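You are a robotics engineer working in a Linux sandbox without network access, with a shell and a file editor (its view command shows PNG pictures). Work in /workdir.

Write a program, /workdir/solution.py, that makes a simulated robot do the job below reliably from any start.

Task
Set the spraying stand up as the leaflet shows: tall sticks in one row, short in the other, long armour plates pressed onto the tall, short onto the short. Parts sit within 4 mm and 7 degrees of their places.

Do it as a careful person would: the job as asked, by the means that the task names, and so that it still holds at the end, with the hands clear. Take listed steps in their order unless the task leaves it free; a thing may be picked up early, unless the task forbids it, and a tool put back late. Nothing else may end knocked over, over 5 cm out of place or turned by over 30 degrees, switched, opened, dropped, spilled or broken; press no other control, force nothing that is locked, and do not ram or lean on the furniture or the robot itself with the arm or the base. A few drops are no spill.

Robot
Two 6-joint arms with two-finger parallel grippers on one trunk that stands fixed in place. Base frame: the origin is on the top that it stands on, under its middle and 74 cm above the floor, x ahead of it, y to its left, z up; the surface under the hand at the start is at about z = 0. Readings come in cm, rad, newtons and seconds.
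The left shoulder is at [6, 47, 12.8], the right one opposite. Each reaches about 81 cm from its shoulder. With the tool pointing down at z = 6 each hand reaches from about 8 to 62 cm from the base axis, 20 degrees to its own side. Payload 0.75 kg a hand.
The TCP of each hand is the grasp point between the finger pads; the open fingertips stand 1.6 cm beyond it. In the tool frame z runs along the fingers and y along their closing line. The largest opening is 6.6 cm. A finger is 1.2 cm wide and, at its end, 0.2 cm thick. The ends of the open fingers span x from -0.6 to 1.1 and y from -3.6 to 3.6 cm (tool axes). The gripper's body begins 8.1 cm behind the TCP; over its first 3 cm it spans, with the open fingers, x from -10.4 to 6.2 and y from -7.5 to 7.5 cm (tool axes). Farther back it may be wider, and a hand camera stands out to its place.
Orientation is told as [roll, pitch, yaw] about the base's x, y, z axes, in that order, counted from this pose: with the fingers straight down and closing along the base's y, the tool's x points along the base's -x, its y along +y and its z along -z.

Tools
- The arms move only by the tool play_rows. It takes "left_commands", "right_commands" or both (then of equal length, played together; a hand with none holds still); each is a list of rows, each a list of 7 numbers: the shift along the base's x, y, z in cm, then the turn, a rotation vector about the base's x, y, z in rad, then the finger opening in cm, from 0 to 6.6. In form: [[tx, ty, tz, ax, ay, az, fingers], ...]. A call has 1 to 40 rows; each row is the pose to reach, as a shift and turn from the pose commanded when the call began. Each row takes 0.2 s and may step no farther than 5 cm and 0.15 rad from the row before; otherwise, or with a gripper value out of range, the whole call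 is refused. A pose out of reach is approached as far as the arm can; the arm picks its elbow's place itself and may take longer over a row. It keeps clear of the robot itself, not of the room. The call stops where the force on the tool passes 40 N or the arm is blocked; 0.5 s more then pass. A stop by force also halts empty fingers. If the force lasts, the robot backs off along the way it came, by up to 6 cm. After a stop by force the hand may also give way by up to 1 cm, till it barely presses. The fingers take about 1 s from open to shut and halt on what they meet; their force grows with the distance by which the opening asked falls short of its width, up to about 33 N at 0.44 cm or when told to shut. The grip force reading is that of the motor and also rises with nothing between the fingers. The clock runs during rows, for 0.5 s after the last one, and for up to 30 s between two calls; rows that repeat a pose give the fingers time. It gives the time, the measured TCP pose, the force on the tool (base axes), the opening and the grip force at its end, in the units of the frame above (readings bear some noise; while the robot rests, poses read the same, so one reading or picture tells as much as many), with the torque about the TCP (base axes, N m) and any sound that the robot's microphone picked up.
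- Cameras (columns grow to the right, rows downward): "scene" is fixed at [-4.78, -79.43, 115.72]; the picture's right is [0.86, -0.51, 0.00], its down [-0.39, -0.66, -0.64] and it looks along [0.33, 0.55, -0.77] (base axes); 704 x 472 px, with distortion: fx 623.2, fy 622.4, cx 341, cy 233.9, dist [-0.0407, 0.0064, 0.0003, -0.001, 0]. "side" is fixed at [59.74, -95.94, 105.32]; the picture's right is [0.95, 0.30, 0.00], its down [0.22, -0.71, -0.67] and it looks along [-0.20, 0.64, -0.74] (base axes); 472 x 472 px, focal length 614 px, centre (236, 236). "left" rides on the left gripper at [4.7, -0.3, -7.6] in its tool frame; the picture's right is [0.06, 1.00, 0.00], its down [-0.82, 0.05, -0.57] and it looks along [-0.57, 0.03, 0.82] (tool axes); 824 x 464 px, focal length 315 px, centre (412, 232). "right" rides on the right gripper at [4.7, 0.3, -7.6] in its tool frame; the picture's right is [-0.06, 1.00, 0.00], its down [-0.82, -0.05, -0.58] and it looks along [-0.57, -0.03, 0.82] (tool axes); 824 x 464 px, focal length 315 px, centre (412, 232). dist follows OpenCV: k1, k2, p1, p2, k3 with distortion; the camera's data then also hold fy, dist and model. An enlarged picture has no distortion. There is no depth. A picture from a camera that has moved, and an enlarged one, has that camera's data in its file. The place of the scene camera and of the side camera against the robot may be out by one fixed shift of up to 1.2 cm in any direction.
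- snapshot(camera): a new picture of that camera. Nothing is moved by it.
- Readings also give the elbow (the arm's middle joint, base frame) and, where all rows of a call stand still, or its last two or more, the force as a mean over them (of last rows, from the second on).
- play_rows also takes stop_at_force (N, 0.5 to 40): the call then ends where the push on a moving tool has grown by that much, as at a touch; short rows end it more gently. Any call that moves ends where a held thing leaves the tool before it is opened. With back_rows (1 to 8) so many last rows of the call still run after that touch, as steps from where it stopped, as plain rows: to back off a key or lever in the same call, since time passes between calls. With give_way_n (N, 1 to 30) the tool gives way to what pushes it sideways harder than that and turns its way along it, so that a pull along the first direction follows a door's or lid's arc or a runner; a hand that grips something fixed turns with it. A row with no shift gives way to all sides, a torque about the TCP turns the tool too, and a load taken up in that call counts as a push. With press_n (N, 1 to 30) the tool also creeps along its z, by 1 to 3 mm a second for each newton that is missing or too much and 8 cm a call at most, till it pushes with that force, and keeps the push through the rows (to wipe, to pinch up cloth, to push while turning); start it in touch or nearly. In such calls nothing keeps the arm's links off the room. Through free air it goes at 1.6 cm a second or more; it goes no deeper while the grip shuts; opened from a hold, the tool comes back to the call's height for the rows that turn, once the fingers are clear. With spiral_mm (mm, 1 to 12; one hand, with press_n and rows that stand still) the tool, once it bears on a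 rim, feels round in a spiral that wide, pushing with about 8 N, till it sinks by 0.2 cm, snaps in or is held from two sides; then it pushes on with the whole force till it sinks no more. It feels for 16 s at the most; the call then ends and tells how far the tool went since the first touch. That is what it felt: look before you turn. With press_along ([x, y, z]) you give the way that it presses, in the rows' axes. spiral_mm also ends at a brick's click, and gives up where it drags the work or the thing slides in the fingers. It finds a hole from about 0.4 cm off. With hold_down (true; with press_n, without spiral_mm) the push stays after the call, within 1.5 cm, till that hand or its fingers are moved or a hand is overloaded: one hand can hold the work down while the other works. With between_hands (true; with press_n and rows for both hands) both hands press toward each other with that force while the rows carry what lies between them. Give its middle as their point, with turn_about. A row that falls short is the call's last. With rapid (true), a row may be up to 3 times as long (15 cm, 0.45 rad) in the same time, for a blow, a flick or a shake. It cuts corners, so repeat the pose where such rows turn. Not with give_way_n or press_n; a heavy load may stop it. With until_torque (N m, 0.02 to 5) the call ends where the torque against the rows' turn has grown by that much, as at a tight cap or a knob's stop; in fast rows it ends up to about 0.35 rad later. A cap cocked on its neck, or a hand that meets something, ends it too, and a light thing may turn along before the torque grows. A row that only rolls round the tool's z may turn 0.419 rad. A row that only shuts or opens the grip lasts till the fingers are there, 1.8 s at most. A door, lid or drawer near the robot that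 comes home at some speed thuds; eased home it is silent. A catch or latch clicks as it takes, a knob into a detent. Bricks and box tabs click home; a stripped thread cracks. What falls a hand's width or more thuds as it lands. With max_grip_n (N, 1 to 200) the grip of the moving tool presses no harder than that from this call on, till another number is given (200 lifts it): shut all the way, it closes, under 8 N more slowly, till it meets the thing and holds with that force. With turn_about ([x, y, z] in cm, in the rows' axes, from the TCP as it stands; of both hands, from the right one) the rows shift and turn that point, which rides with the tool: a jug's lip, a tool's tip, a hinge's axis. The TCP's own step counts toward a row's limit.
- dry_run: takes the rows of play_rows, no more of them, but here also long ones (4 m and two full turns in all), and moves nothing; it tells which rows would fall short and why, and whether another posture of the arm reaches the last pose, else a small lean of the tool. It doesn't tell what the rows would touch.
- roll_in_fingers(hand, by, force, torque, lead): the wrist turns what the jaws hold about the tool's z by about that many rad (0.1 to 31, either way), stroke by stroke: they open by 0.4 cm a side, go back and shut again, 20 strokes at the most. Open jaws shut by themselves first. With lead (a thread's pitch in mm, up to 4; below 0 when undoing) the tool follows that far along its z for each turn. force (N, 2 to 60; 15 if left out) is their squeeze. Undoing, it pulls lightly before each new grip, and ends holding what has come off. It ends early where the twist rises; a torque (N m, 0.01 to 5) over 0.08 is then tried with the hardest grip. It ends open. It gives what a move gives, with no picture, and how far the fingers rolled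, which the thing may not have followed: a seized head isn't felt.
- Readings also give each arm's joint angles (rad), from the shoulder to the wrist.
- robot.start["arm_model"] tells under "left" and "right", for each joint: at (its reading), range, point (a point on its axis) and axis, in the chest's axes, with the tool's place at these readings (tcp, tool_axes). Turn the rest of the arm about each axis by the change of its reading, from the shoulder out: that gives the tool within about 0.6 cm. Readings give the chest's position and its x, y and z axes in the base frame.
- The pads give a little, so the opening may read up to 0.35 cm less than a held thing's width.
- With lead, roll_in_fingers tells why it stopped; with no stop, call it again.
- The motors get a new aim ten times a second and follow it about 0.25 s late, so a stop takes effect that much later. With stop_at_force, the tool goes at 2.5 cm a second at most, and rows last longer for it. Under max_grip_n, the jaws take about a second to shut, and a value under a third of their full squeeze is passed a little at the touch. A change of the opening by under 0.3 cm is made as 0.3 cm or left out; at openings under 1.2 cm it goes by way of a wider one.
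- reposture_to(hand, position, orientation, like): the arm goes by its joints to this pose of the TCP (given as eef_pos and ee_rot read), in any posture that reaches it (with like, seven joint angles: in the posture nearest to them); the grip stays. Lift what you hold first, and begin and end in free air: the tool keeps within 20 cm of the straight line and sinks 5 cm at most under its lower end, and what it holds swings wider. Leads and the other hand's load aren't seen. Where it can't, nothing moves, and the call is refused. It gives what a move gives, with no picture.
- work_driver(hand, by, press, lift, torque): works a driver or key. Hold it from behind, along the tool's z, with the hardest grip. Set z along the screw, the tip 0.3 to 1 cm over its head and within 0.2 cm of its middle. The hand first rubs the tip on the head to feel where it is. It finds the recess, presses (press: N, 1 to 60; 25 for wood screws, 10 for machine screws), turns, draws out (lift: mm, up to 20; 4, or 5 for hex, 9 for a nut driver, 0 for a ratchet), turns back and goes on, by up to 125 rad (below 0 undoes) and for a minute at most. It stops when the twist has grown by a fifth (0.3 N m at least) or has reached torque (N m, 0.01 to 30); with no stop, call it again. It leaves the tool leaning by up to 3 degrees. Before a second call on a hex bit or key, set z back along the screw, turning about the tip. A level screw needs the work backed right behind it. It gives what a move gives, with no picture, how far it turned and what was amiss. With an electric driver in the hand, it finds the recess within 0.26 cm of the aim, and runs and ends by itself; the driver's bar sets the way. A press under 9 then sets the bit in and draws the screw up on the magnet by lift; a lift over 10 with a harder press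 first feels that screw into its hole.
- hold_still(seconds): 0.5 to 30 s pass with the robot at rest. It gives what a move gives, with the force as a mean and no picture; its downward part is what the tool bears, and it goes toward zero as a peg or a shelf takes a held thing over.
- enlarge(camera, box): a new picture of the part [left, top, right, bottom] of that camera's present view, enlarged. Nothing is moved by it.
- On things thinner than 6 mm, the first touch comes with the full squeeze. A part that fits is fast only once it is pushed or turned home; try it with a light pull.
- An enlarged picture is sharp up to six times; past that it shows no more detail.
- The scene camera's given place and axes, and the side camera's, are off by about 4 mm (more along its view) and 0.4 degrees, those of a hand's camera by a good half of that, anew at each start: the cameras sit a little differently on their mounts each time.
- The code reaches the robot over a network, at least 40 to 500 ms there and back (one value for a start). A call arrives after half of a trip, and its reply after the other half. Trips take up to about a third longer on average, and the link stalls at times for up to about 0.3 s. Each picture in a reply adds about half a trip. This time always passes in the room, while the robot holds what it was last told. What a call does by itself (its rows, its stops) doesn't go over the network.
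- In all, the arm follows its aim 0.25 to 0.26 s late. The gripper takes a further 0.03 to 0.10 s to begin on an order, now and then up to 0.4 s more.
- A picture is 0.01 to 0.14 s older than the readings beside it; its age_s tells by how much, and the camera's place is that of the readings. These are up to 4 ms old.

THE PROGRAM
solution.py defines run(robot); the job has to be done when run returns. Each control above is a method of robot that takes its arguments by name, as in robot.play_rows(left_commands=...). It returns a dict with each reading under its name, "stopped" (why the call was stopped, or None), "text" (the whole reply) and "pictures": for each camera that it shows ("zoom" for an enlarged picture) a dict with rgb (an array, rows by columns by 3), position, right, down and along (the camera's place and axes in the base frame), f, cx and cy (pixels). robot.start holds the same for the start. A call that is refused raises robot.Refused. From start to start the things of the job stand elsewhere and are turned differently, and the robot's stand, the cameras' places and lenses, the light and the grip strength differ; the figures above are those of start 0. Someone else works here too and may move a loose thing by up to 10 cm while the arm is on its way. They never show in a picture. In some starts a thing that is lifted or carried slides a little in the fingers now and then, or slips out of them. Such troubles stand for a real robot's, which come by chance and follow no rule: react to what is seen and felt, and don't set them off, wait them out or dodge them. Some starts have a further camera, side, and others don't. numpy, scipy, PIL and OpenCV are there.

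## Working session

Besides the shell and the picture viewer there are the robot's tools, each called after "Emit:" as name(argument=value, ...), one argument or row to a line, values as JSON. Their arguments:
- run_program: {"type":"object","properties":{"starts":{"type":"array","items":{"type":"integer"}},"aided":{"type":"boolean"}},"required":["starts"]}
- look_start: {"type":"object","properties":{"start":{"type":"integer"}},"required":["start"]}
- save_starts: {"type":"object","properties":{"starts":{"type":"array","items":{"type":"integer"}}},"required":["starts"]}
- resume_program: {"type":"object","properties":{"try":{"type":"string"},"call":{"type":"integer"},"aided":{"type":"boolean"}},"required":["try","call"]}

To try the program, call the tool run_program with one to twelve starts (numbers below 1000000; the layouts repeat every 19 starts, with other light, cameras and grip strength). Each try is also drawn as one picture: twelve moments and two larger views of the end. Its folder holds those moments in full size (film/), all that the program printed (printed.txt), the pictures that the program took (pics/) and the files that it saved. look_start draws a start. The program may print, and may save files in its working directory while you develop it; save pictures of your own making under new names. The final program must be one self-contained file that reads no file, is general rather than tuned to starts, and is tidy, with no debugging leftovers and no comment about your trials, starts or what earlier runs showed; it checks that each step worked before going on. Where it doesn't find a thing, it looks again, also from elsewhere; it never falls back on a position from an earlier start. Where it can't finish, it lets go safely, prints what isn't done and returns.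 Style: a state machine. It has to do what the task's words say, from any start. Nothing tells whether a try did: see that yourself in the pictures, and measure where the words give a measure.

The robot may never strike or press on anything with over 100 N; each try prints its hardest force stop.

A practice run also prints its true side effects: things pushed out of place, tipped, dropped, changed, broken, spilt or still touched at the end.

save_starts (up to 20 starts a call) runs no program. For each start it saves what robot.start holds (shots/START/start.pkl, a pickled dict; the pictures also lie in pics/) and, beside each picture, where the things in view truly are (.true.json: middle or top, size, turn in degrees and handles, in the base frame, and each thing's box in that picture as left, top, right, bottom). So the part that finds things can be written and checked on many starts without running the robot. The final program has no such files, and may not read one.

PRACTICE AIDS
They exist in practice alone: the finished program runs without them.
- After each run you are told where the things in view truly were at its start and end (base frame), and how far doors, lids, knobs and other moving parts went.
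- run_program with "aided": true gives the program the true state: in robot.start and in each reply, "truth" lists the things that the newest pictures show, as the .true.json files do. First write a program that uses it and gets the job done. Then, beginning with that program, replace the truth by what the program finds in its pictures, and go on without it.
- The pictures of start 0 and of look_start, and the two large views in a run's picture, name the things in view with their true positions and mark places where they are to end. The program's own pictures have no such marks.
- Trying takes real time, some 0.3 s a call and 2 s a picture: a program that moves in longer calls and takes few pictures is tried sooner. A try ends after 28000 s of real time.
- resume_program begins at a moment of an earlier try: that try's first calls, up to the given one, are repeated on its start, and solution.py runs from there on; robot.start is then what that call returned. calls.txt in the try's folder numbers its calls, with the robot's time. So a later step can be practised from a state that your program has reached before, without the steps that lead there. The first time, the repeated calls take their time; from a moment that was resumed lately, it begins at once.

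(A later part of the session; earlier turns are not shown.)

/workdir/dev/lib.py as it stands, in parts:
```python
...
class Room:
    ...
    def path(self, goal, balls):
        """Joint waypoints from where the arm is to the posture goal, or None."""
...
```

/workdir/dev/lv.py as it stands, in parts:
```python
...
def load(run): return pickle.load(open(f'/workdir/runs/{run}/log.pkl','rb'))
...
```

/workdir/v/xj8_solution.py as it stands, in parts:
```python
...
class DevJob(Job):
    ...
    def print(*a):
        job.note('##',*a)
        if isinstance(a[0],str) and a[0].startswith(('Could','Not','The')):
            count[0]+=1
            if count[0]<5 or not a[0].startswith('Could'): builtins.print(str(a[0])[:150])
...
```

```bash
cd /workdir/dev && grep -n -E "THUMB|PRESS|TRY_ON" ../runs/035_start122/trace.txt | tail -14 | cut -c1-200; grep -n -B3 -A3 "## Could not close" ../runs/035_start112/trace.txt | cut -c1-330
```

```text
150:TRY_ON>PRESS call 587-593 look 128 t 977.4 cpu 0.0 
151:PRESS>RELEASE call 593-607 look 129 t None cpu 0.2 
154:CHOOSE>THUMB call 610-610 look 130 t None cpu 0.0 
156:THUMB>RECOVER call 610-626 look 131 t 1019.2 cpu 0.4 
158:CHOOSE>THUMB call 629-629 look 132 t None cpu 0.0 
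159:THUMB>CHECK call 629-647 look 133 t 1053.7 cpu 0.4 
161:CHOOSE>THUMB call 648-648 look 134 t None cpu 0.0 
163:THUMB>RECOVER call 648-666 look 135 t 1077.4 cpu 0.4 
172:ALIGN>TRY_ON call 688-693 look 143 t None cpu 1.4 
173:TRY_ON>PRESS call 693-700 look 143 t 1138.5 cpu 0.1 
174:PRESS>RELEASE call 700-709 look 143 t 1150.0 cpu 0.1 
181:ALIGN>TRY_ON call 723-736 look 151 t None cpu 1.0 
182:TRY_ON>PRESS call 736-741 look 151 t 1197.6 cpu 0.0 
183:PRESS>RELEASE call 741-754 look 151 t 1214.0 cpu 0.1 
142-CHECK>CHOOSE call 544-545 look 120 t None cpu 0.4 [-0.04  0.02  0.01  0.57  1.34  1.07]True
143-CHOOSE>APPROACH call 545-545 look 120 t None cpu 0.4 right short plate [ 24.03 -40.66   1.42] up[0. 0. 1.] w1.8 -> 5 cost 2.8 z[-0. -0. -1.]
144-APPROACH>GRIP call 545-547 look 121 t None cpu 1.3 
145:## Could not close the fingers on the part: the right arm was stopped: stopped in row 1 (right hand): the force on the tool passed its limit at 46 N (the readings are from after the stop); the commanded pose is now the measured one
146-GRIP>RECOVER call 547-554 look 122 t 881.1 cpu 0.5 
147-RECOVER>CHOOSE call 554-557 look 123 t None cpu 0.7 
148-CHOOSE>APPROACH call 557-557 look 123 t None cpu 0.3 right short plate [ 19.93 -16.3    1.16] up[ 0.32 -0.04  0.95] w1.8 -> 5 cost 2.9 z[ 0.32  0.01 -0.95]
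```

```bash
cd /workdir/dev && cat > u2.py <<'E'
from lv import *
C=pickle.load(open(f'/workdir/runs/{sys.argv[1]}/calls.pkl','rb'));lo,hi=int(sys.argv[2]),int(sys.argv[3]);P=np.array(eval(sys.argv[4]));R=float(sys.argv[5]) if len(sys.argv)>5 else 1.5;last=set()
for i in range(lo,hi):
    f,k,r=C[i];h='left' if 'left_commands' in k else 'right'
    s=set((t['name'][0]+t['name'].split()[-1][0],*t['centre'],t['tilt'],t['yaw']) for t in r.get('truth') or [] if np.linalg.norm(np.array(t['centre'][:2])-P)<R)
    if f=='play_rows':print(i,h[0],*(r.get(h+k,'') for k in('_eef_pos','_force','_opening')),r.get('heard',''),(r['stopped'] or '')[:20],sorted(s-last))
    else: print(i,f,r.get('heard',''))
    last=s
E
python u2.py 035_start122 588 627 38.8,3.1 | sed 's/, /,/g'; python u2.py 035_start112 548 556 24,-40.6| sed 's/, /,/g'
```

```text
588 l [38.76,3.47,9.81] [6.0,-8.3,-0.5] 1.71   [('sp',38.8,3.3,8.5,2,-90.0),('ss',38.8,3.1,5.0,2,-56.0)]
589 l [38.76,3.32,9.56] [6.4,-8.0,3.4] 1.71   [('sp',38.8,3.1,8.3,1,-90.0),('ss',38.8,3.1,5.0,0,-56.0)]
590 l [38.6,3.47,9.78] [-2.2,3.3,-3.6] 1.71   [('sp',38.7,3.3,8.5,2,-90.0),('ss',38.8,3.1,5.0,2,-56.0)]
591 l [38.73,3.34,10.24] [-0.1,1.4,-4.5] 1.71   [('sp',38.8,3.1,9.0,1,-90.0),('ss',38.8,3.1,5.0,0,-56.0)]
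592 l [38.77,3.24,10.96] [-2.6,1.7,-3.4] 1.71   [('sp',38.8,3.0,9.7,1,-90.0)]
593 l [38.86,3.09,10.46] [8.4,-9.0,0.8] 1.71   [('sp',38.9,2.9,9.2,1,-90.0)]
594 l [38.77,3.27,10.0] [1.4,-1.8,-0.5] 1.71   [('sp',38.8,3.1,8.7,1,-90.0)]
595 l [38.7,3.33,9.56] [-2.8,3.0,1.1] 1.71   [('sp',38.7,3.2,8.3,1,-90.0),('ss',38.8,3.1,5.0,1,-56.0)]
596 l [38.71,3.33,9.54] [-0.6,-0.9,5.4] 1.71   [('sp',38.8,3.2,8.3,1,-90.0),('ss',38.8,3.1,4.9,0,-56.0)]
597 l [38.73,3.33,9.53] [0.5,-2.8,9.6] 1.71   []
598 l [38.71,3.4,9.51] [0.6,-1.2,12.7] 1.71   [('ss',38.8,3.1,4.9,1,-56.0)]
599 l [38.71,3.4,9.5] [-0.3,0.5,13.2] 1.71   [('ss',38.8,3.2,4.9,1,-56.0)]
600 l [38.64,3.49,9.49] [1.0,0.4,16.9] 1.71   [('sp',38.7,3.3,8.2,1,-90.0),('ss',38.7,3.2,4.9,2,-56.0)]
601 l [38.63,3.48,9.48] [2.4,-2.3,19.6] 1.71   []
602 l [38.64,3.46,9.48] [-5.2,6.1,18.4] 1.71   [('ss',38.7,3.2,4.9,1,-56.0)]
603 l [38.68,3.41,9.46] [-1.7,2.0,23.0] 1.71   [('sp',38.7,3.2,8.2,1,-90.0),('ss',38.8,3.2,4.9,1,-56.0)]
604 l [38.7,3.38,9.46] [-5.2,7.1,23.1] 1.71   [('ss',38.8,3.1,4.9,1,-56.0)]
605 l [38.72,3.34,9.57] [4.7,-5.8,0.8] 1.71   [('sp',38.8,3.2,8.3,1,-90.0),('ss',38.8,3.1,5.0,0,-56.0)]
606 snapshot 
607 l [38.77,3.32,9.56] [-0.6,1.3,-1.0] 3.31   [('sp',38.8,3.1,8.3,0,-90.0)]
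608 l [38.82,3.71,14.56] [1.6,-2.2,-3.5] 3.31   []
609 snapshot 
610 l [38.71,4.05,14.36] [10.0,-10.9,1.0] 3.31   []
611 snapshot 
612 l [38.72,4.09,14.39] [7.7,-9.3,0.3] 0.0   []
613 l [38.92,2.81,12.55] [-8.5,9.3,-2.4] 0.0   []
614 l [38.8,2.92,12.54] [-6.9,8.9,-2.7] 0.0   []
615 l [38.81,2.85,12.62] [-2.4,3.5,0.3] 0.0   []
616 l [38.72,2.93,11.83] [3.5,-3.3,2.4] 0.0   []
617 l [38.64,3.0,11.23] [2.8,-3.6,2.2] 0.0   []
618 l [38.56,3.12,10.77] [4.9,-5.4,14.2] 0.0   [('sp',38.8,3.1,8.3,1,-90.0),('ss',38.8,3.1,4.9,0,-56.0)]
619 l [38.59,3.15,10.75] [-1.5,2.7,15.6] 0.0   [('sp',38.8,3.1,8.3,2,-90.0),('ss',38.8,3.1,4.9,1,-56.0)]
620 l [38.58,3.14,10.67] [0.1,-1.3,23.1] 0.0   [('sp',38.8,3.1,8.2,5,-90.0)]
621 l [38.53,3.19,10.65] [-3.4,4.2,23.8] 0.0   [('sp',38.8,3.1,8.2,6,-90.0),('ss',38.8,3.1,4.9,0,-56.0)]
622 l [38.54,3.17,10.65] [-8.2,11.3,26.2] 0.0   []
623 l [38.59,3.13,10.65] [-11.3,13.9,27.7] 0.0   [('sp',38.9,3.1,8.2,6,-90.0),('ss',38.8,3.1,4.9,1,-56.0)]
624 l [38.58,3.12,10.64] [-11.3,16.5,31.3] 0.0   [('sp',38.8,3.1,8.2,5,-90.0),('ss',38.8,3.1,4.9,0,-56.0)]
625 l [38.56,3.07,10.71] [-1.6,1.2,5.8] 0.87 snap stopped in row 3 (le [('sp',39.0,3.1,8.2,1,-90.0),('ss',38.9,3.1,5.0,1,-56.0)]
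626 l [38.44,2.94,10.8] [-1.2,1.5,-1.1] 3.01   [('sp',38.8,3.1,8.2,0,-103.0),('ss',38.8,3.1,5.0,0,-69.0)]
548 snapshot 
549 r [23.4,-40.67,2.46] [3.5,1.8,3.3] 3.29   []
550 r [23.41,-40.65,2.46] [1.3,-2.3,12.4] 3.37   []
551 r [23.41,-40.63,2.46] [-4.9,-2.1,22.5] 3.37   []
552 r [23.41,-40.63,2.46] [-6.5,-2.5,23.7] 3.4   []
553 r [23.3,-41.4,2.43] [0.2,0.2,4.0] 1.66  stopped in row 1 (ri [('sp',23.5,-41.6,1.5,0,172.0)]
554 r [23.3,-41.37,2.44] [0.3,-0.1,-0.7] 2.96   [('sp',23.5,-41.6,1.5,0,171.0)]
555 r [23.23,-41.23,6.4] [-2.0,-0.4,-1.5] 2.96   []
```

```bash
cd /workdir/dev && grep -n -B22 -A12 "## Could not decide" ../runs/035_start116/trace.txt | cut -c1-150 | grep -v "CHOOSE>SEARCH"; grep -n -B5 -A7 "## Could not press" ../runs/035_start118/trace.txt | cut -c1-150 | head -40
```

```text
79-TRY_ON>PRESS call 241-246 look 67 t 540.0 cpu 0.0 
80-PRESS>RELEASE call 246-257 look 67 t 557.8 cpu 0.1 
81-RELEASE>CHECK call 257-259 look 67 t 562.0 cpu 0.0 
82-CHECK>CHOOSE call 259-260 look 68 t None cpu 0.8 [ 0.06 -0.   -0.08 -0.61  0.03  0.35]True
83-CHOOSE>APPROACH call 260-260 look 68 t None cpu 0.2 right long plate [21.14 10.39  1.43] up[-0.  0.  1.] w1.8 -> 2 cost 3.1 z[ 0.09  0.37 -0.92]
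84-APPROACH>GRIP call 260-264 look 69 t None cpu 4.5 
85-GRIP>CARRY call 264-272 look 70 t 595.6 cpu 2.2 
86-CARRY>ALIGN call 272-274 look 71 t 600.4 cpu 0.2 
87-ALIGN>TRY_ON call 274-279 look 73 t None cpu 1.3 
88-TRY_ON>PRESS call 279-287 look 73 t 620.8 cpu 0.1 
89-PRESS>RELEASE call 287-296 look 73 t 635.7 cpu 0.1 
90-RELEASE>CHECK call 296-298 look 73 t 639.9 cpu 0.0 
91-CHECK>CHOOSE call 298-299 look 74 t None cpu 1.5 [-0.06  0.    0.04 -0.34  0.43 -0.76]True
92-CHOOSE>APPROACH call 299-299 look 74 t None cpu 0.1 right long plate [31.49  6.76  1.41] up[ 0.   -0.01  1.  ] w1.8 -> 1 cost 3.0 z[ 0.01  0.13 -0.
93-APPROACH>GRIP call 299-301 look 75 t None cpu 1.0 
94-GRIP>CARRY call 301-309 look 76 t 662.1 cpu 0.6 
95-CARRY>ALIGN call 309-311 look 77 t 666.3 cpu 0.2 
96-ALIGN>TRY_ON call 311-316 look 79 t None cpu 1.8 
97-TRY_ON>PRESS call 316-324 look 79 t 686.4 cpu 0.1 
98-PRESS>RELEASE call 324-334 look 79 t 702.3 cpu 0.1 
99-RELEASE>CHECK call 334-336 look 79 t 706.6 cpu 0.0 
100-CHECK>CHOOSE call 336-337 look 80 t None cpu 1.5 [-0.01  0.01  0.01  0.21  0.57 -0.06]True
101:## Could not decide which part goes where next: no long plate is in sight and in reach
102-CHOOSE>RECOVER call 337-337 look 80 t None cpu 0.0 
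103-RECOVER>CHOOSE call 337-339 look 81 t None cpu 0.9 
105-SEARCH>CHOOSE call 339-341 look 82 t None cpu 2.1 [0, 1, 0, 3]
107-SEARCH>CHOOSE call 341-344 look 83 t None cpu 1.2 [0, 0, 0, 3]
109-SEARCH>CHOOSE call 344-346 look 84 t None cpu 0.6 [0, 0, 0, 3]
111-SEARCH>CHOOSE call 346-349 look 85 t None cpu 1.8 [0, 0, 0, 1]
113-SEARCH>CHOOSE call 349-351 look 86 t None cpu 1.6 [0, 0, 0, 0]
73-APPROACH>GRIP call 295-298 look 67 t None cpu 5.7 
74-GRIP>CARRY call 298-306 look 68 t 601.4 cpu 2.3 
75-CARRY>ALIGN call 306-308 look 69 t 605.9 cpu 0.2 
76-ALIGN>TRY_ON call 308-313 look 71 t None cpu 2.7 
77-TRY_ON>PRESS call 313-318 look 71 t 621.4 cpu 0.0 
78:## Could not press a plate onto its stick: the long plate does not go onto its pin
79-PRESS>RECOVER call 318-334 look 72 t None cpu 0.3 
80-RECOVER>CARRY call 334-339 look 72 t 650.1 cpu 0.0 
81-CARRY>ALIGN call 339-341 look 73 t 652.0 cpu 0.2 
82-ALIGN>TRY_ON call 341-347 look 75 t None cpu 3.8 
83-TRY_ON>PRESS call 347-355 look 75 t 673.8 cpu 0.1 
84-PRESS>RELEASE call 355-370 look 76 t None cpu 0.3 
85-RELEASE>CHECK call 370-372 look 76 t 698.1 cpu 0.0 
--
91-APPROACH>GRIP call 390-393 look 80 t None cpu 3.1 
92-GRIP>CARRY call 393-400 look 81 t 759.6 cpu 1.4 
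93-CARRY>ALIGN call 400-403 look 82 t 766.6 cpu 0.2 
94-ALIGN>TRY_ON call 403-416 look 86 t None cpu 1.8 
95-TRY_ON>PRESS call 416-422 look 86 t 791.0 cpu 0.0 
96:## Could not press a plate onto its stick: the long plate does not go onto its pin
97-PRESS>RECOVER call 422-436 look 87 t None cpu 0.3 
98-RECOVER>CARRY call 436-439 look 87 t 814.6 cpu 0.0 
99-CARRY>LAY_ASIDE call 439-440 look 88 t None cpu 0.3 
100-LAY_ASIDE>CHOOSE call 440-449 look 90 t None cpu 0.7 
101-CHOOSE>APPROACH call 449-449 look 90 t None cpu 0.1 left long plate [24.08  5.51  1.44] up[0. 0. 1.] w1.8 -> 3 cost 3.2 z[ 0.19 -0.33 -0.92]
102-APPROACH>GRIP call 449-451 look 91 t None cpu 0.8 
103-GRIP>CARRY call 451-459 look 92 t 849.5 cpu 0.7 
```

```bash
cd /workdir/dev && cat > u3.py <<'E'
from lv import *
import glob,os
for d in sorted(sum((glob.glob(f'/workdir/runs/{p}_start*') for p in sys.argv[1].split(',')),[])):
    if not os.path.exists(d+'/calls.pkl'): continue
    C=pickle.load(open(d+'/calls.pkl','rb'));out=[]
    for i,(f,k,r) in enumerate(C):
        if 'snap' in str(r.get('heard','')):
            h='left' if 'left_commands' in k else 'right'
            prev=[c[2][h+'_force'][2] for c in C[i-2:i] if c[0]=='play_rows']
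            out.append(int(max(prev+[r[h+'_force'][2]])))
    print(d[-3:],*out,end=' | ')
E
python u3.py 028,030,031,034,035
```

```text
t52 28 15 21 11 19 | t53 26 9 12 26 22 17 17 19 | t54 21 13 22 15 | t55 22 19 14 13 15 16 27 11 | t56 25 16 9 18 26 8 24 25 | t57 22 25 12 25 12 16 13 20 | t58 22 29 16 25 19 15 20 19 | t59 25 22 26 25 12 21 11 23 | t60 24 8 25 17 20 14 24 20 | t61 16 17 14 21 21 20 15 27 | t62 24 18 18 14 22 19 14 11 | t63 23 8 17 25 18 13 17 25 | t76 11 21 23 21 15 14 18 19 | t77 18 17 21 15 8 27 17 20 | t78 18 18 17 18 28 13 14 24 | t79 22 10 30 29 10 22 12 | t80 25 20 19 14 32 23 18 27 | t81 17 17 16 15 25 12 17 22 | t82 14 22 13 21 13 15 12 20 | t83 21 22 25 27 26 16 14 19 | t84 13 22 21 21 15 27 16 15 | t85 | t86 21 17 23 12 18 18 19 25 | t87 25 25 21 24 19 20 21 11 | t88 19 28 22 21 25 25 22 21 | t89 16 21 9 27 17 19 26 17 | t90 14 20 20 19 12 24 14 23 | t91 20 26 18 20 27 15 18 28 | t92 24 13 25 19 22 15 22 22 | t93 27 26 15 17 12 22 19 17 | t94 24 15 16 | t95 10 16 14 26 16 18 23 22 | t96 27 21 20 22 23 16 24 11 | t97 10 13 22 15 15 22 26 16 | t98 29 20 15 13 15 22 16 20 | t99 13 20 7 | 100 20 23 23 14 19 16 31 15 | 101 25 21 27 20 13 14 12 25 | 102 16 24 16 29 11 14 23 27 | 103 14 12 22 14 27 26 18 25 | 104 18 28 16 20 16 16 27 15 | 105 14 22 17 21 16 16 21 15 | 106 23 12 16 16 15 19 17 18 | 107 19 15 22 21 18 22 19 29 | 108 11 20 16 12 17 18 26 28 | 109 17 12 21 25 17 17 24 26 | 110 23 12 15 15 24 28 15 26 | 111 21 18 23 17 27 19 13 17 | 112 24 17 19 21 23 27 23 23 | 113 29 16 25 22 27 21 23 27 | 114 20 14 21 14 22 18 25 28 | 115 23 21 24 17 15 24 24 18 | 116 23 16 21 16 19 17 25 27 | 117 20 24 17 13 29 23 18 7 | 118 17 30 22 17 28 13 26 29 | 119 18 12 23 32 15 14 13 13 | 120 14 19 24 13 17 28 22 26 | 121 20 19 16 21 24 13 22 14 | 122 16 19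 25 21 23 31 23 27 | 123 20 13 25 19 25 11 27 15 | 
```

```bash
cd /workdir/dev && sed -n 114,124p ../runs/035_start116/trace.txt | cut -c1-170; python - <<'E'
from lv import *
L=load('035_start116')
for i in (79,85):
    print([(k[:7],T[:3,3],T[2,:3]) for k,T in L[i]['loose'] if 'long' in k])
print([(t['centre'],t['tilt']) for e in L[70:86] for t in e['truth'] if 'long' in t['name'] and t['centre'][2]<5][-1:], L[80]['racks']['tall stick'][:3,3],L[80]['mat'][:3,3])
E
python u2.py 035_start118 311 334 44.3,-2.3 2| sed 's/, /,/g'; python u2.py 035_start118 414 440 44.2,3.1 2.5| sed 's/, /,/g'
```

```text
CHOOSE>APPROACH call 351-351 look 86 t None cpu 4.1 left long plate [42.55 37.89  0.64] up[-0.01 -0.    1.  ] w4.4 -> [30.5   1.    1.45] cost 5.6 z[-0.   -0.01 -1.  ]
APPROACH>GRIP call 351-354 look 87 t None cpu 2.6 
GRIP>CARRY call 354-359 look 88 t 775.5 cpu 2.0 
CARRY>ALIGN call 359-361 look 89 t 781.3 cpu 0.2 
ALIGN>SET_DOWN call 361-362 look 90 t None cpu 0.9 
SET_DOWN>RELEASE call 362-366 look 90 t 790.0 cpu 0.0 
RELEASE>CHECK call 366-368 look 90 t 794.4 cpu 0.0 
CHECK>CHOOSE call 368-369 look 91 t None cpu 1.9 
CHOOSE>APPROACH call 369-369 look 91 t None cpu 0.1 right long plate [30.49  0.97  1.43] up[-0.  0.  1.] w1.8 -> 0 cost 2.6 z[-0. -0. -1.]
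APPROACH>GRIP call 369-372 look 92 t None cpu 1.6 
GRIP>CARRY call 372-377 look 93 t 820.0 cpu 0.6 
[]
[('long pl', array([42.55, 37.89,  0.64]), array([-0.01, -0.  ,  1.  ]))]
[([42.5, 36.8, 0.7], 0)] [44.08 22.59  1.75] [35.5 -4.   0. ]
311 l [44.33,-1.02,13.39] [13.8,-13.4,1.6] 1.72   [('lp',44.3,-2.2,12.7,2,-90.0),('ts',44.2,-2.3,6.5,0,-119.0)]
312 snapshot 
313 l [44.27,-0.97,12.8] [13.1,-12.5,2.1] 1.72   [('lp',44.2,-2.2,12.1,2,-90.0)]
314 l [44.31,-1.04,12.79] [12.6,-11.2,1.3] 1.72   [('lp',44.3,-2.2,12.0,1,-90.0)]
315 l [44.26,-1.03,12.04] [10.1,-10.6,1.2] 1.72   [('lp',44.3,-2.2,11.3,1,-90.0),('ts',44.2,-2.3,6.5,1,-120.0)]
316 l [44.36,-1.14,12.82] [-1.0,0.7,-2.7] 1.72   [('lp',44.3,-2.3,12.1,1,-90.0),('ts',44.2,-2.3,6.5,0,-120.0)]
317 l [44.52,-1.24,14.1] [10.3,-10.3,2.4] 1.72   [('lp',44.5,-2.4,13.4,0,-90.0)]
318 l [44.41,-1.12,13.28] [6.0,-6.7,-1.0] 1.72   [('lp',44.4,-2.3,12.6,1,-90.0)]
319 l [44.24,-0.98,12.82] [13.0,-12.3,2.6] 1.72   [('lp',44.2,-2.2,12.1,1,-90.0)]
320 l [44.22,-1.04,12.66] [10.3,-10.9,1.7] 1.72   [('lp',44.2,-2.2,12.0,1,-90.0)]
321 l [44.28,-1.0,12.38] [11.2,-10.3,2.1] 1.72   [('lp',44.3,-2.2,11.7,1,-90.0)]
322 l [44.25,-1.04,12.02] [11.8,-11.5,2.8] 1.72   [('lp',44.3,-2.2,11.3,0,-90.0),('ts',44.2,-2.3,6.5,0,-112.0)]
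323 l [44.18,-1.04,11.99] [8.5,-6.8,5.1] 1.72   [('lp',44.2,-2.2,11.3,1,-90.0),('ts',44.2,-2.2,6.5,0,-112.0)]
324 l [44.19,-1.04,11.97] [3.7,-4.4,8.1] 1.72   [('lp',44.2,-2.2,11.3,0,-90.0),('ts',44.2,-2.2,6.4,0,-112.0)]
325 l [44.12,-0.94,12.01] [-4.3,4.3,5.9] 1.72   [('lp',44.1,-2.1,11.3,1,-91.0),('ts',44.2,-2.2,6.5,1,-112.0)]
326 l [44.15,-0.94,12.0] [-3.9,2.2,9.1] 1.72   [('lp',44.2,-2.1,11.3,1,-91.0),('ts',44.2,-2.2,6.4,1,-112.0)]
327 l [44.18,-1.02,11.99] [1.9,-3.8,14.2] 1.72   [('lp',44.2,-2.2,11.3,1,-90.0),('ts',44.2,-2.2,6.4,0,-112.0)]
328 l [44.18,-1.07,11.98] [-1.1,-0.7,16.4] 1.72   [('lp',44.2,-2.2,11.3,1,-91.0),('ts',44.2,-2.3,6.4,0,-112.0)]
329 l [44.19,-1.07,11.98] [0.5,-3.1,19.0] 1.72   []
330 l [44.19,-1.07,11.98] [-6.6,5.8,17.3] 1.72   []
331 l [44.21,-1.05,11.97] [1.4,-2.1,22.5] 1.72   [('lp',44.2,-2.2,11.2,1,-91.0)]
332 l [44.42,-1.1,12.57] [0.0,0.1,-1.7] 1.72   [('lp',44.4,-2.3,11.9,0,-91.0),('ts',44.2,-2.3,6.5,0,-112.0)]
333 snapshot 
414 l [44.54,4.25,13.47] [-1.5,0.7,-2.1] 1.68   [('lp',44.3,3.5,12.8,14,-89.0),('ts',44.2,3.1,6.5,1,-108.0)]
415 snapshot 
416 l [44.48,4.29,13.13] [13.5,-14.6,2.4] 1.68   [('lp',44.3,3.5,12.4,15,-89.0)]
417 l [44.57,4.19,13.06] [13.4,-13.6,2.6] 1.68   [('lp',44.4,3.4,12.4,15,-89.0)]
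418 l [44.5,4.28,12.42] [13.0,-12.6,2.0] 1.68   [('lp',44.3,3.5,11.7,15,-89.0),('ts',44.2,3.2,6.5,0,-109.0)]
419 l [44.52,4.25,12.45] [12.7,-11.9,2.3] 1.68   [('lp',44.3,3.4,11.8,15,-89.0)]
420 l [44.52,4.35,12.34] [9.5,-10.0,2.4] 1.68   [('lp',44.3,3.5,11.7,15,-89.0),('ts',44.2,3.2,6.5,1,-109.0)]
421 l [44.62,4.16,12.95] [0.2,-1.4,-2.6] 1.68   [('lp',44.4,3.4,12.3,16,-89.0),('ts',44.2,3.2,6.5,0,-109.0)]
422 l [44.58,4.2,12.55] [10.0,-11.2,0.5] 1.68   [('lp',44.4,3.4,11.9,16,-89.0)]
423 l [44.58,4.21,12.51] [10.9,-10.2,1.5] 1.69   [('lp',44.4,3.4,11.8,16,-89.0)]
424 l [44.46,4.37,12.33] [1.1,-1.7,-1.7] 1.68   [('lp',44.3,3.6,11.7,16,-89.0),('ts',44.2,3.2,6.5,1,-109.0)]
425 l [44.56,4.57,12.14] [9.2,-8.6,7.7] 1.68   [('lp',44.4,3.8,11.5,16,-89.0),('ts',44.3,3.4,6.5,3,-109.0)]
426 l [44.58,4.69,12.06] [8.0,-5.8,7.7] 1.68   [('lp',44.4,3.9,11.4,15,-89.0),('ts',44.3,3.5,6.5,4,-110.0)]
427 l [44.54,4.74,12.02] [-1.0,2.8,5.2] 1.68   [('lp',44.4,4.0,11.3,15,-89.0),('ts',44.3,3.5,6.5,5,-110.0)]
428 l [44.58,4.54,11.99] [-6.7,7.5,7.9] 1.68   [('lp',44.4,3.8,11.3,15,-89.0),('ts',44.3,3.4,6.5,3,-110.0)]
429 l [44.47,4.4,11.98] [5.7,-3.4,18.3] 1.68   [('lp',44.3,3.6,11.3,15,-89.0),('ts',44.3,3.4,6.5,2,-110.0)]
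430 l [44.46,4.4,11.98] [-4.0,5.9,14.2] 1.68   [('lp',44.3,3.6,11.3,15,-88.0),('ts',44.2,3.4,6.5,2,-110.0)]
431 l [44.42,4.45,11.98] [-5.7,8.0,14.1] 1.68   [('lp',44.3,3.7,11.3,15,-88.0)]
432 l [44.46,4.36,11.98] [-0.1,0.7,20.7] 1.68   [('lp',44.3,3.6,11.3,15,-89.0),('ts',44.3,3.3,6.5,2,-110.0)]
433 l [44.48,4.32,11.99] [-5.8,6.0,19.6] 1.68   [('lp',44.3,3.5,11.3,15,-89.0),('ts',44.2,3.3,6.5,1,-110.0)]
434 l [44.64,4.59,12.42] [-0.4,1.0,-2.5] 1.68   [('lp',44.5,3.8,11.7,15,-88.0),('ts',44.3,3.3,6.5,2,-110.0)]
435 snapshot 
436 l [44.81,4.44,13.57] [-2.0,1.7,-2.1] 1.68   [('lp',44.6,3.6,12.9,16,-89.0)]
437 l [44.79,4.55,14.17] [-3.4,2.9,-1.3] 1.68   [('lp',44.6,3.7,13.5,16,-88.0)]
438 l [44.79,4.57,15.07] [-10.3,10.8,-3.8] 1.68   [('lp',44.6,3.7,14.4,16,-89.0)]
439 snapshot 
```

```bash
cd /workdir/dev && cat fault2.py; cat t3.py; python t3.py 2>&1 | tail -40 | cut -c1-160; grep -n "^def grasp" -B1 -A22 ../src/50_things.py
```

```text
class FaultJob(DevJob):
    """Practice only: pulls a bare short stick out and lets it fall on the stand, unknown to the program."""
    def __init__(s,robot):
        super().__init__(robot)
        s.g=np.random.default_rng(int(abs(robot.start['left_eef_pos'][0])*1000+abs(robot.start['right_eef_pos'][1])*100))
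        s.after=int(s.g.integers(0,4));s.phase=0
    def step(s,state):
        w=s.world
        if s.phase==0 and state is State.CHOOSE and not w.open_places(SHORT_STICK) and 4-len(w.open_places(SHORT_PLATE))>=s.after:
            bare=[h for h in range(4,8) if (SHORT_PLATE,h) not in w.mounted]
            s.phase=2
            if bare:
                s.mount=(SHORT_STICK,int(s.g.choice(bare)));s.victim=w.mounted.pop(s.mount);w.loose.append(s.victim);s.phase=1
                leg=Planner(w,SHORT_STICK,[s.victim]).route([Place(w.seat(*s.mount),mount=s.mount)],direct=True)
                if leg: s.leg=leg;return State.APPROACH
                s.phase=2;w.loose.remove(s.victim);w.mounted[s.mount]=s.victim
        if s.phase==1 and state is State.CARRY and s.hold:
            s.phase=2;a=s.arm
            d=w.calibration.stand[:3,:3]@np.array([s.g.uniform(1.0,2.0),s.g.uniform(-1.5,1.5),-1.0])
            builtins.print('drop hole',s.mount[1],'after',s.after);s.note('## DROP')
            a.glide(shifted(a.tool,d),speed=1.0);a.set_grip(3.0);s.hold=s.leg=None
            s.victim.T=w.seat(*s.mount);w.mounted[s.mount]=s.victim
            a.glide(backed(a.tool,5));s.robot.hold_still(seconds=1)
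            return State.CHOOSE
        return super().step(state)
DevJob=FaultJob
Job.MAX_TROUBLES=20
from lv import *
import re,glob,os
# where do ejected sticks come to rest (mat frame)?
for d in sorted(sum((glob.glob(f'/workdir/runs/{p}_start*') for p in sys.argv[1].split(',')),[])):
    if not os.path.exists(d+'/calls.pkl') or not os.path.exists(d+'/trace.txt'): continue
    C=pickle.load(open(d+'/calls.pkl','rb'));L=pickle.load(open(d+'/log.pkl','rb'))
    if not L or not C[5][2].get('truth'): continue
    M=L[-1]['mat'];seen={};lf=L[-1]['leaflet']
    for i,(f,k,r) in enumerate(C):
        for t in r.get('truth') or []:
            if 'stick' in t['name'] and t['tilt']>45 and t['centre'][2]<4.5:
                key=(t['name'][0],*np.round(t['centre'],0));seen.setdefault(key,[0,t,i])[0]+=1
    out=[f"{t['name'][0]}{apply(inv(M),t['centre']).round(1).tolist()} y{t['yaw']:.0f} n{n}" for n,t,i in seen.values() if n>8]
    done=[l for l in open(d+'/printed.txt') if 'Not done' in l or 'set up' in l]
    if out: print(d[-11:],'OK' if done and 'set up' in done[-1] else 'no' if done else '??','leaf',None if lf is None else apply(inv(M),lf[:3,3])[:2].round(1),'mat',M[:2,3].round(0),'; '.join(out[:5]))
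Traceback (most recent call last):
  File "/workdir/dev/t3.py", line 4, in <module>
    for d in sorted(sum((glob.glob(f'/workdir/runs/{p}_start*') for p in sys.argv[1].split(',')),[])):
                                                                         ~~~~~~~~^^^
IndexError: list index out of range
39-
40:def grasp(point, yaw, lean, depth):
41-    """The tool's pose when a point lies between the pads, so far behind the fingertips."""
42-    R = tool_rotation(yaw * DEG, lean * DEG)
43-    return pose(point - R @ (0.15, 0, FINGER_TIP - depth), R)
44-
45-
46-class Grasps:
47-    """Ways to hold a part: tool poses in its axes, widths, costs, and which will do for mounting it."""
48-
49-    def __init__(self, rows):
50-        self.tools, self.widths, self.costs, self.firm = map(np.array, zip(*rows))
51-
52-
53-class Stick:
54-    """A painting stick along its z: peg, coloured body, collar, pointed pin."""
55-    RADIUS, PEG, COLLAR, PIN = 0.6, 1.6, 0.3, 1.0
56-    SYMMETRIES = np.array([flat_pose(0, 0, turn * DEG) for turn in range(0, 360, 15)])
57-    RESTS, SETTLING = [rot(EY * 90 * DEG)], [0]
58-    STRAY = 0.0
59-
60-    def __init__(self, name, length, colour):
61-        self.name, self.colour = name, colour
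62-        self.half = np.array([self.RADIUS, self.RADIUS, length / 2])
```

```bash
cd /workdir/dev && python t3.py 028,030,031,034,035 2>&1 | cut -c1-230; sed -n '/^class Solids/,/^def /p' ../src/*.py | head -60
```

```text
028_start52 no leaf [18.3 -1. ] mat [35.  0.] s[6.5, -1.3, 3.8] y145 n18
028_start54 no leaf [19.3  0.8] mat [36. -4.] s[6.6, 5.4, 4.1] y79 n89
030_start82 OK leaf [19.7 -3.3] mat [30.  0.] t[5.5, 14.7, 2.6] y-128 n111; t[-10.8, 7.3, 1.4] y30 n10
031_start95 no leaf [18.  2.] mat [ 36. -10.] t[3.8, -8.7, 3.9] y111 n158; s[6.5, 4.3, 3.8] y-61 n80; t[1.7, 17.5, 1.5] y-179 n174; s[-8.6, 14.1, 1.4] y-59 n12; t[-8.3, 13.8, 1.8] y1 n16
031_start99 no leaf [18.3  0.3] mat [36. -4.] t[15.9, 7.1, 0.6] y3 n80
34_start100 OK leaf [19.7 -0.5] mat [30.  0.] t[18.1, 1.8, 0.6] y-180 n151; t[16.9, 4.9, 0.6] y161 n192; t[-8.2, 12.6, 1.4] y151 n10; t[-8.0, 12.5, 1.4] y150 n9
34_start107 OK leaf [17.7 -1.3] mat [31.  0.] t[0.8, -14.8, 2.8] y-164 n71; t[-11.5, -0.7, 1.4] y-30 n12
35_start115 OK leaf [19.3  4.7] mat [35. -5.] t[-5.1, 4.3, 1.4] y123 n45; t[-5.8, 6.0, 2.2] y49 n44; t[-5.7, 11.4, 1.4] y80 n47; t[-7.4, -5.2, 1.4] y30 n10
class Solids:
    """Boxes, each a pose and half sizes, to keep clear of and to hide things."""
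    FAR = 7.0

    def __init__(self, boxes):
        self.boxes = [(T, np.asarray(half, float)) for T, half in boxes]

    def distance(self, points):
        """From each point to the nearest box, up to FAR; negative inside."""
        flat = points.reshape(-1, 3)
        low, high = flat.min(0) - self.FAR, flat.max(0) + self.FAR
        nearest = np.full(len(flat), self.FAR)
        for T, half in self.boxes:
            extent = np.abs(T[:3, :3]) @ half
            if np.all(T[:3, 3] + extent > low) and np.all(T[:3, 3] - extent < high):
                x, y, z = np.abs(T[:3, :3].T @ (flat - T[:3, 3]).T) - half[:, None]
                outside = np.sqrt(np.maximum(x, 0) ** 2 + np.maximum(y, 0) ** 2 + np.maximum(z, 0) ** 2)
                nearest = np.minimum(nearest, outside + np.minimum(np.maximum(np.maximum(x, y), z), 0))
        return nearest.reshape(points.shape[:-1])

    def hit(self, origin, rays):
        return np.min([enter_box((origin - T[:3, 3]) @ T[:3, :3], rays @ T[:3, :3], half)
                       for T, half in self.boxes], 0)

    def height(self, points):
        """The height of the topmost surface at these places."""
        return 50 - self.hit(points * [1, 1, 0] + 50 * EZ, -EZ)


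def grasp(point, yaw, lean, depth):
```

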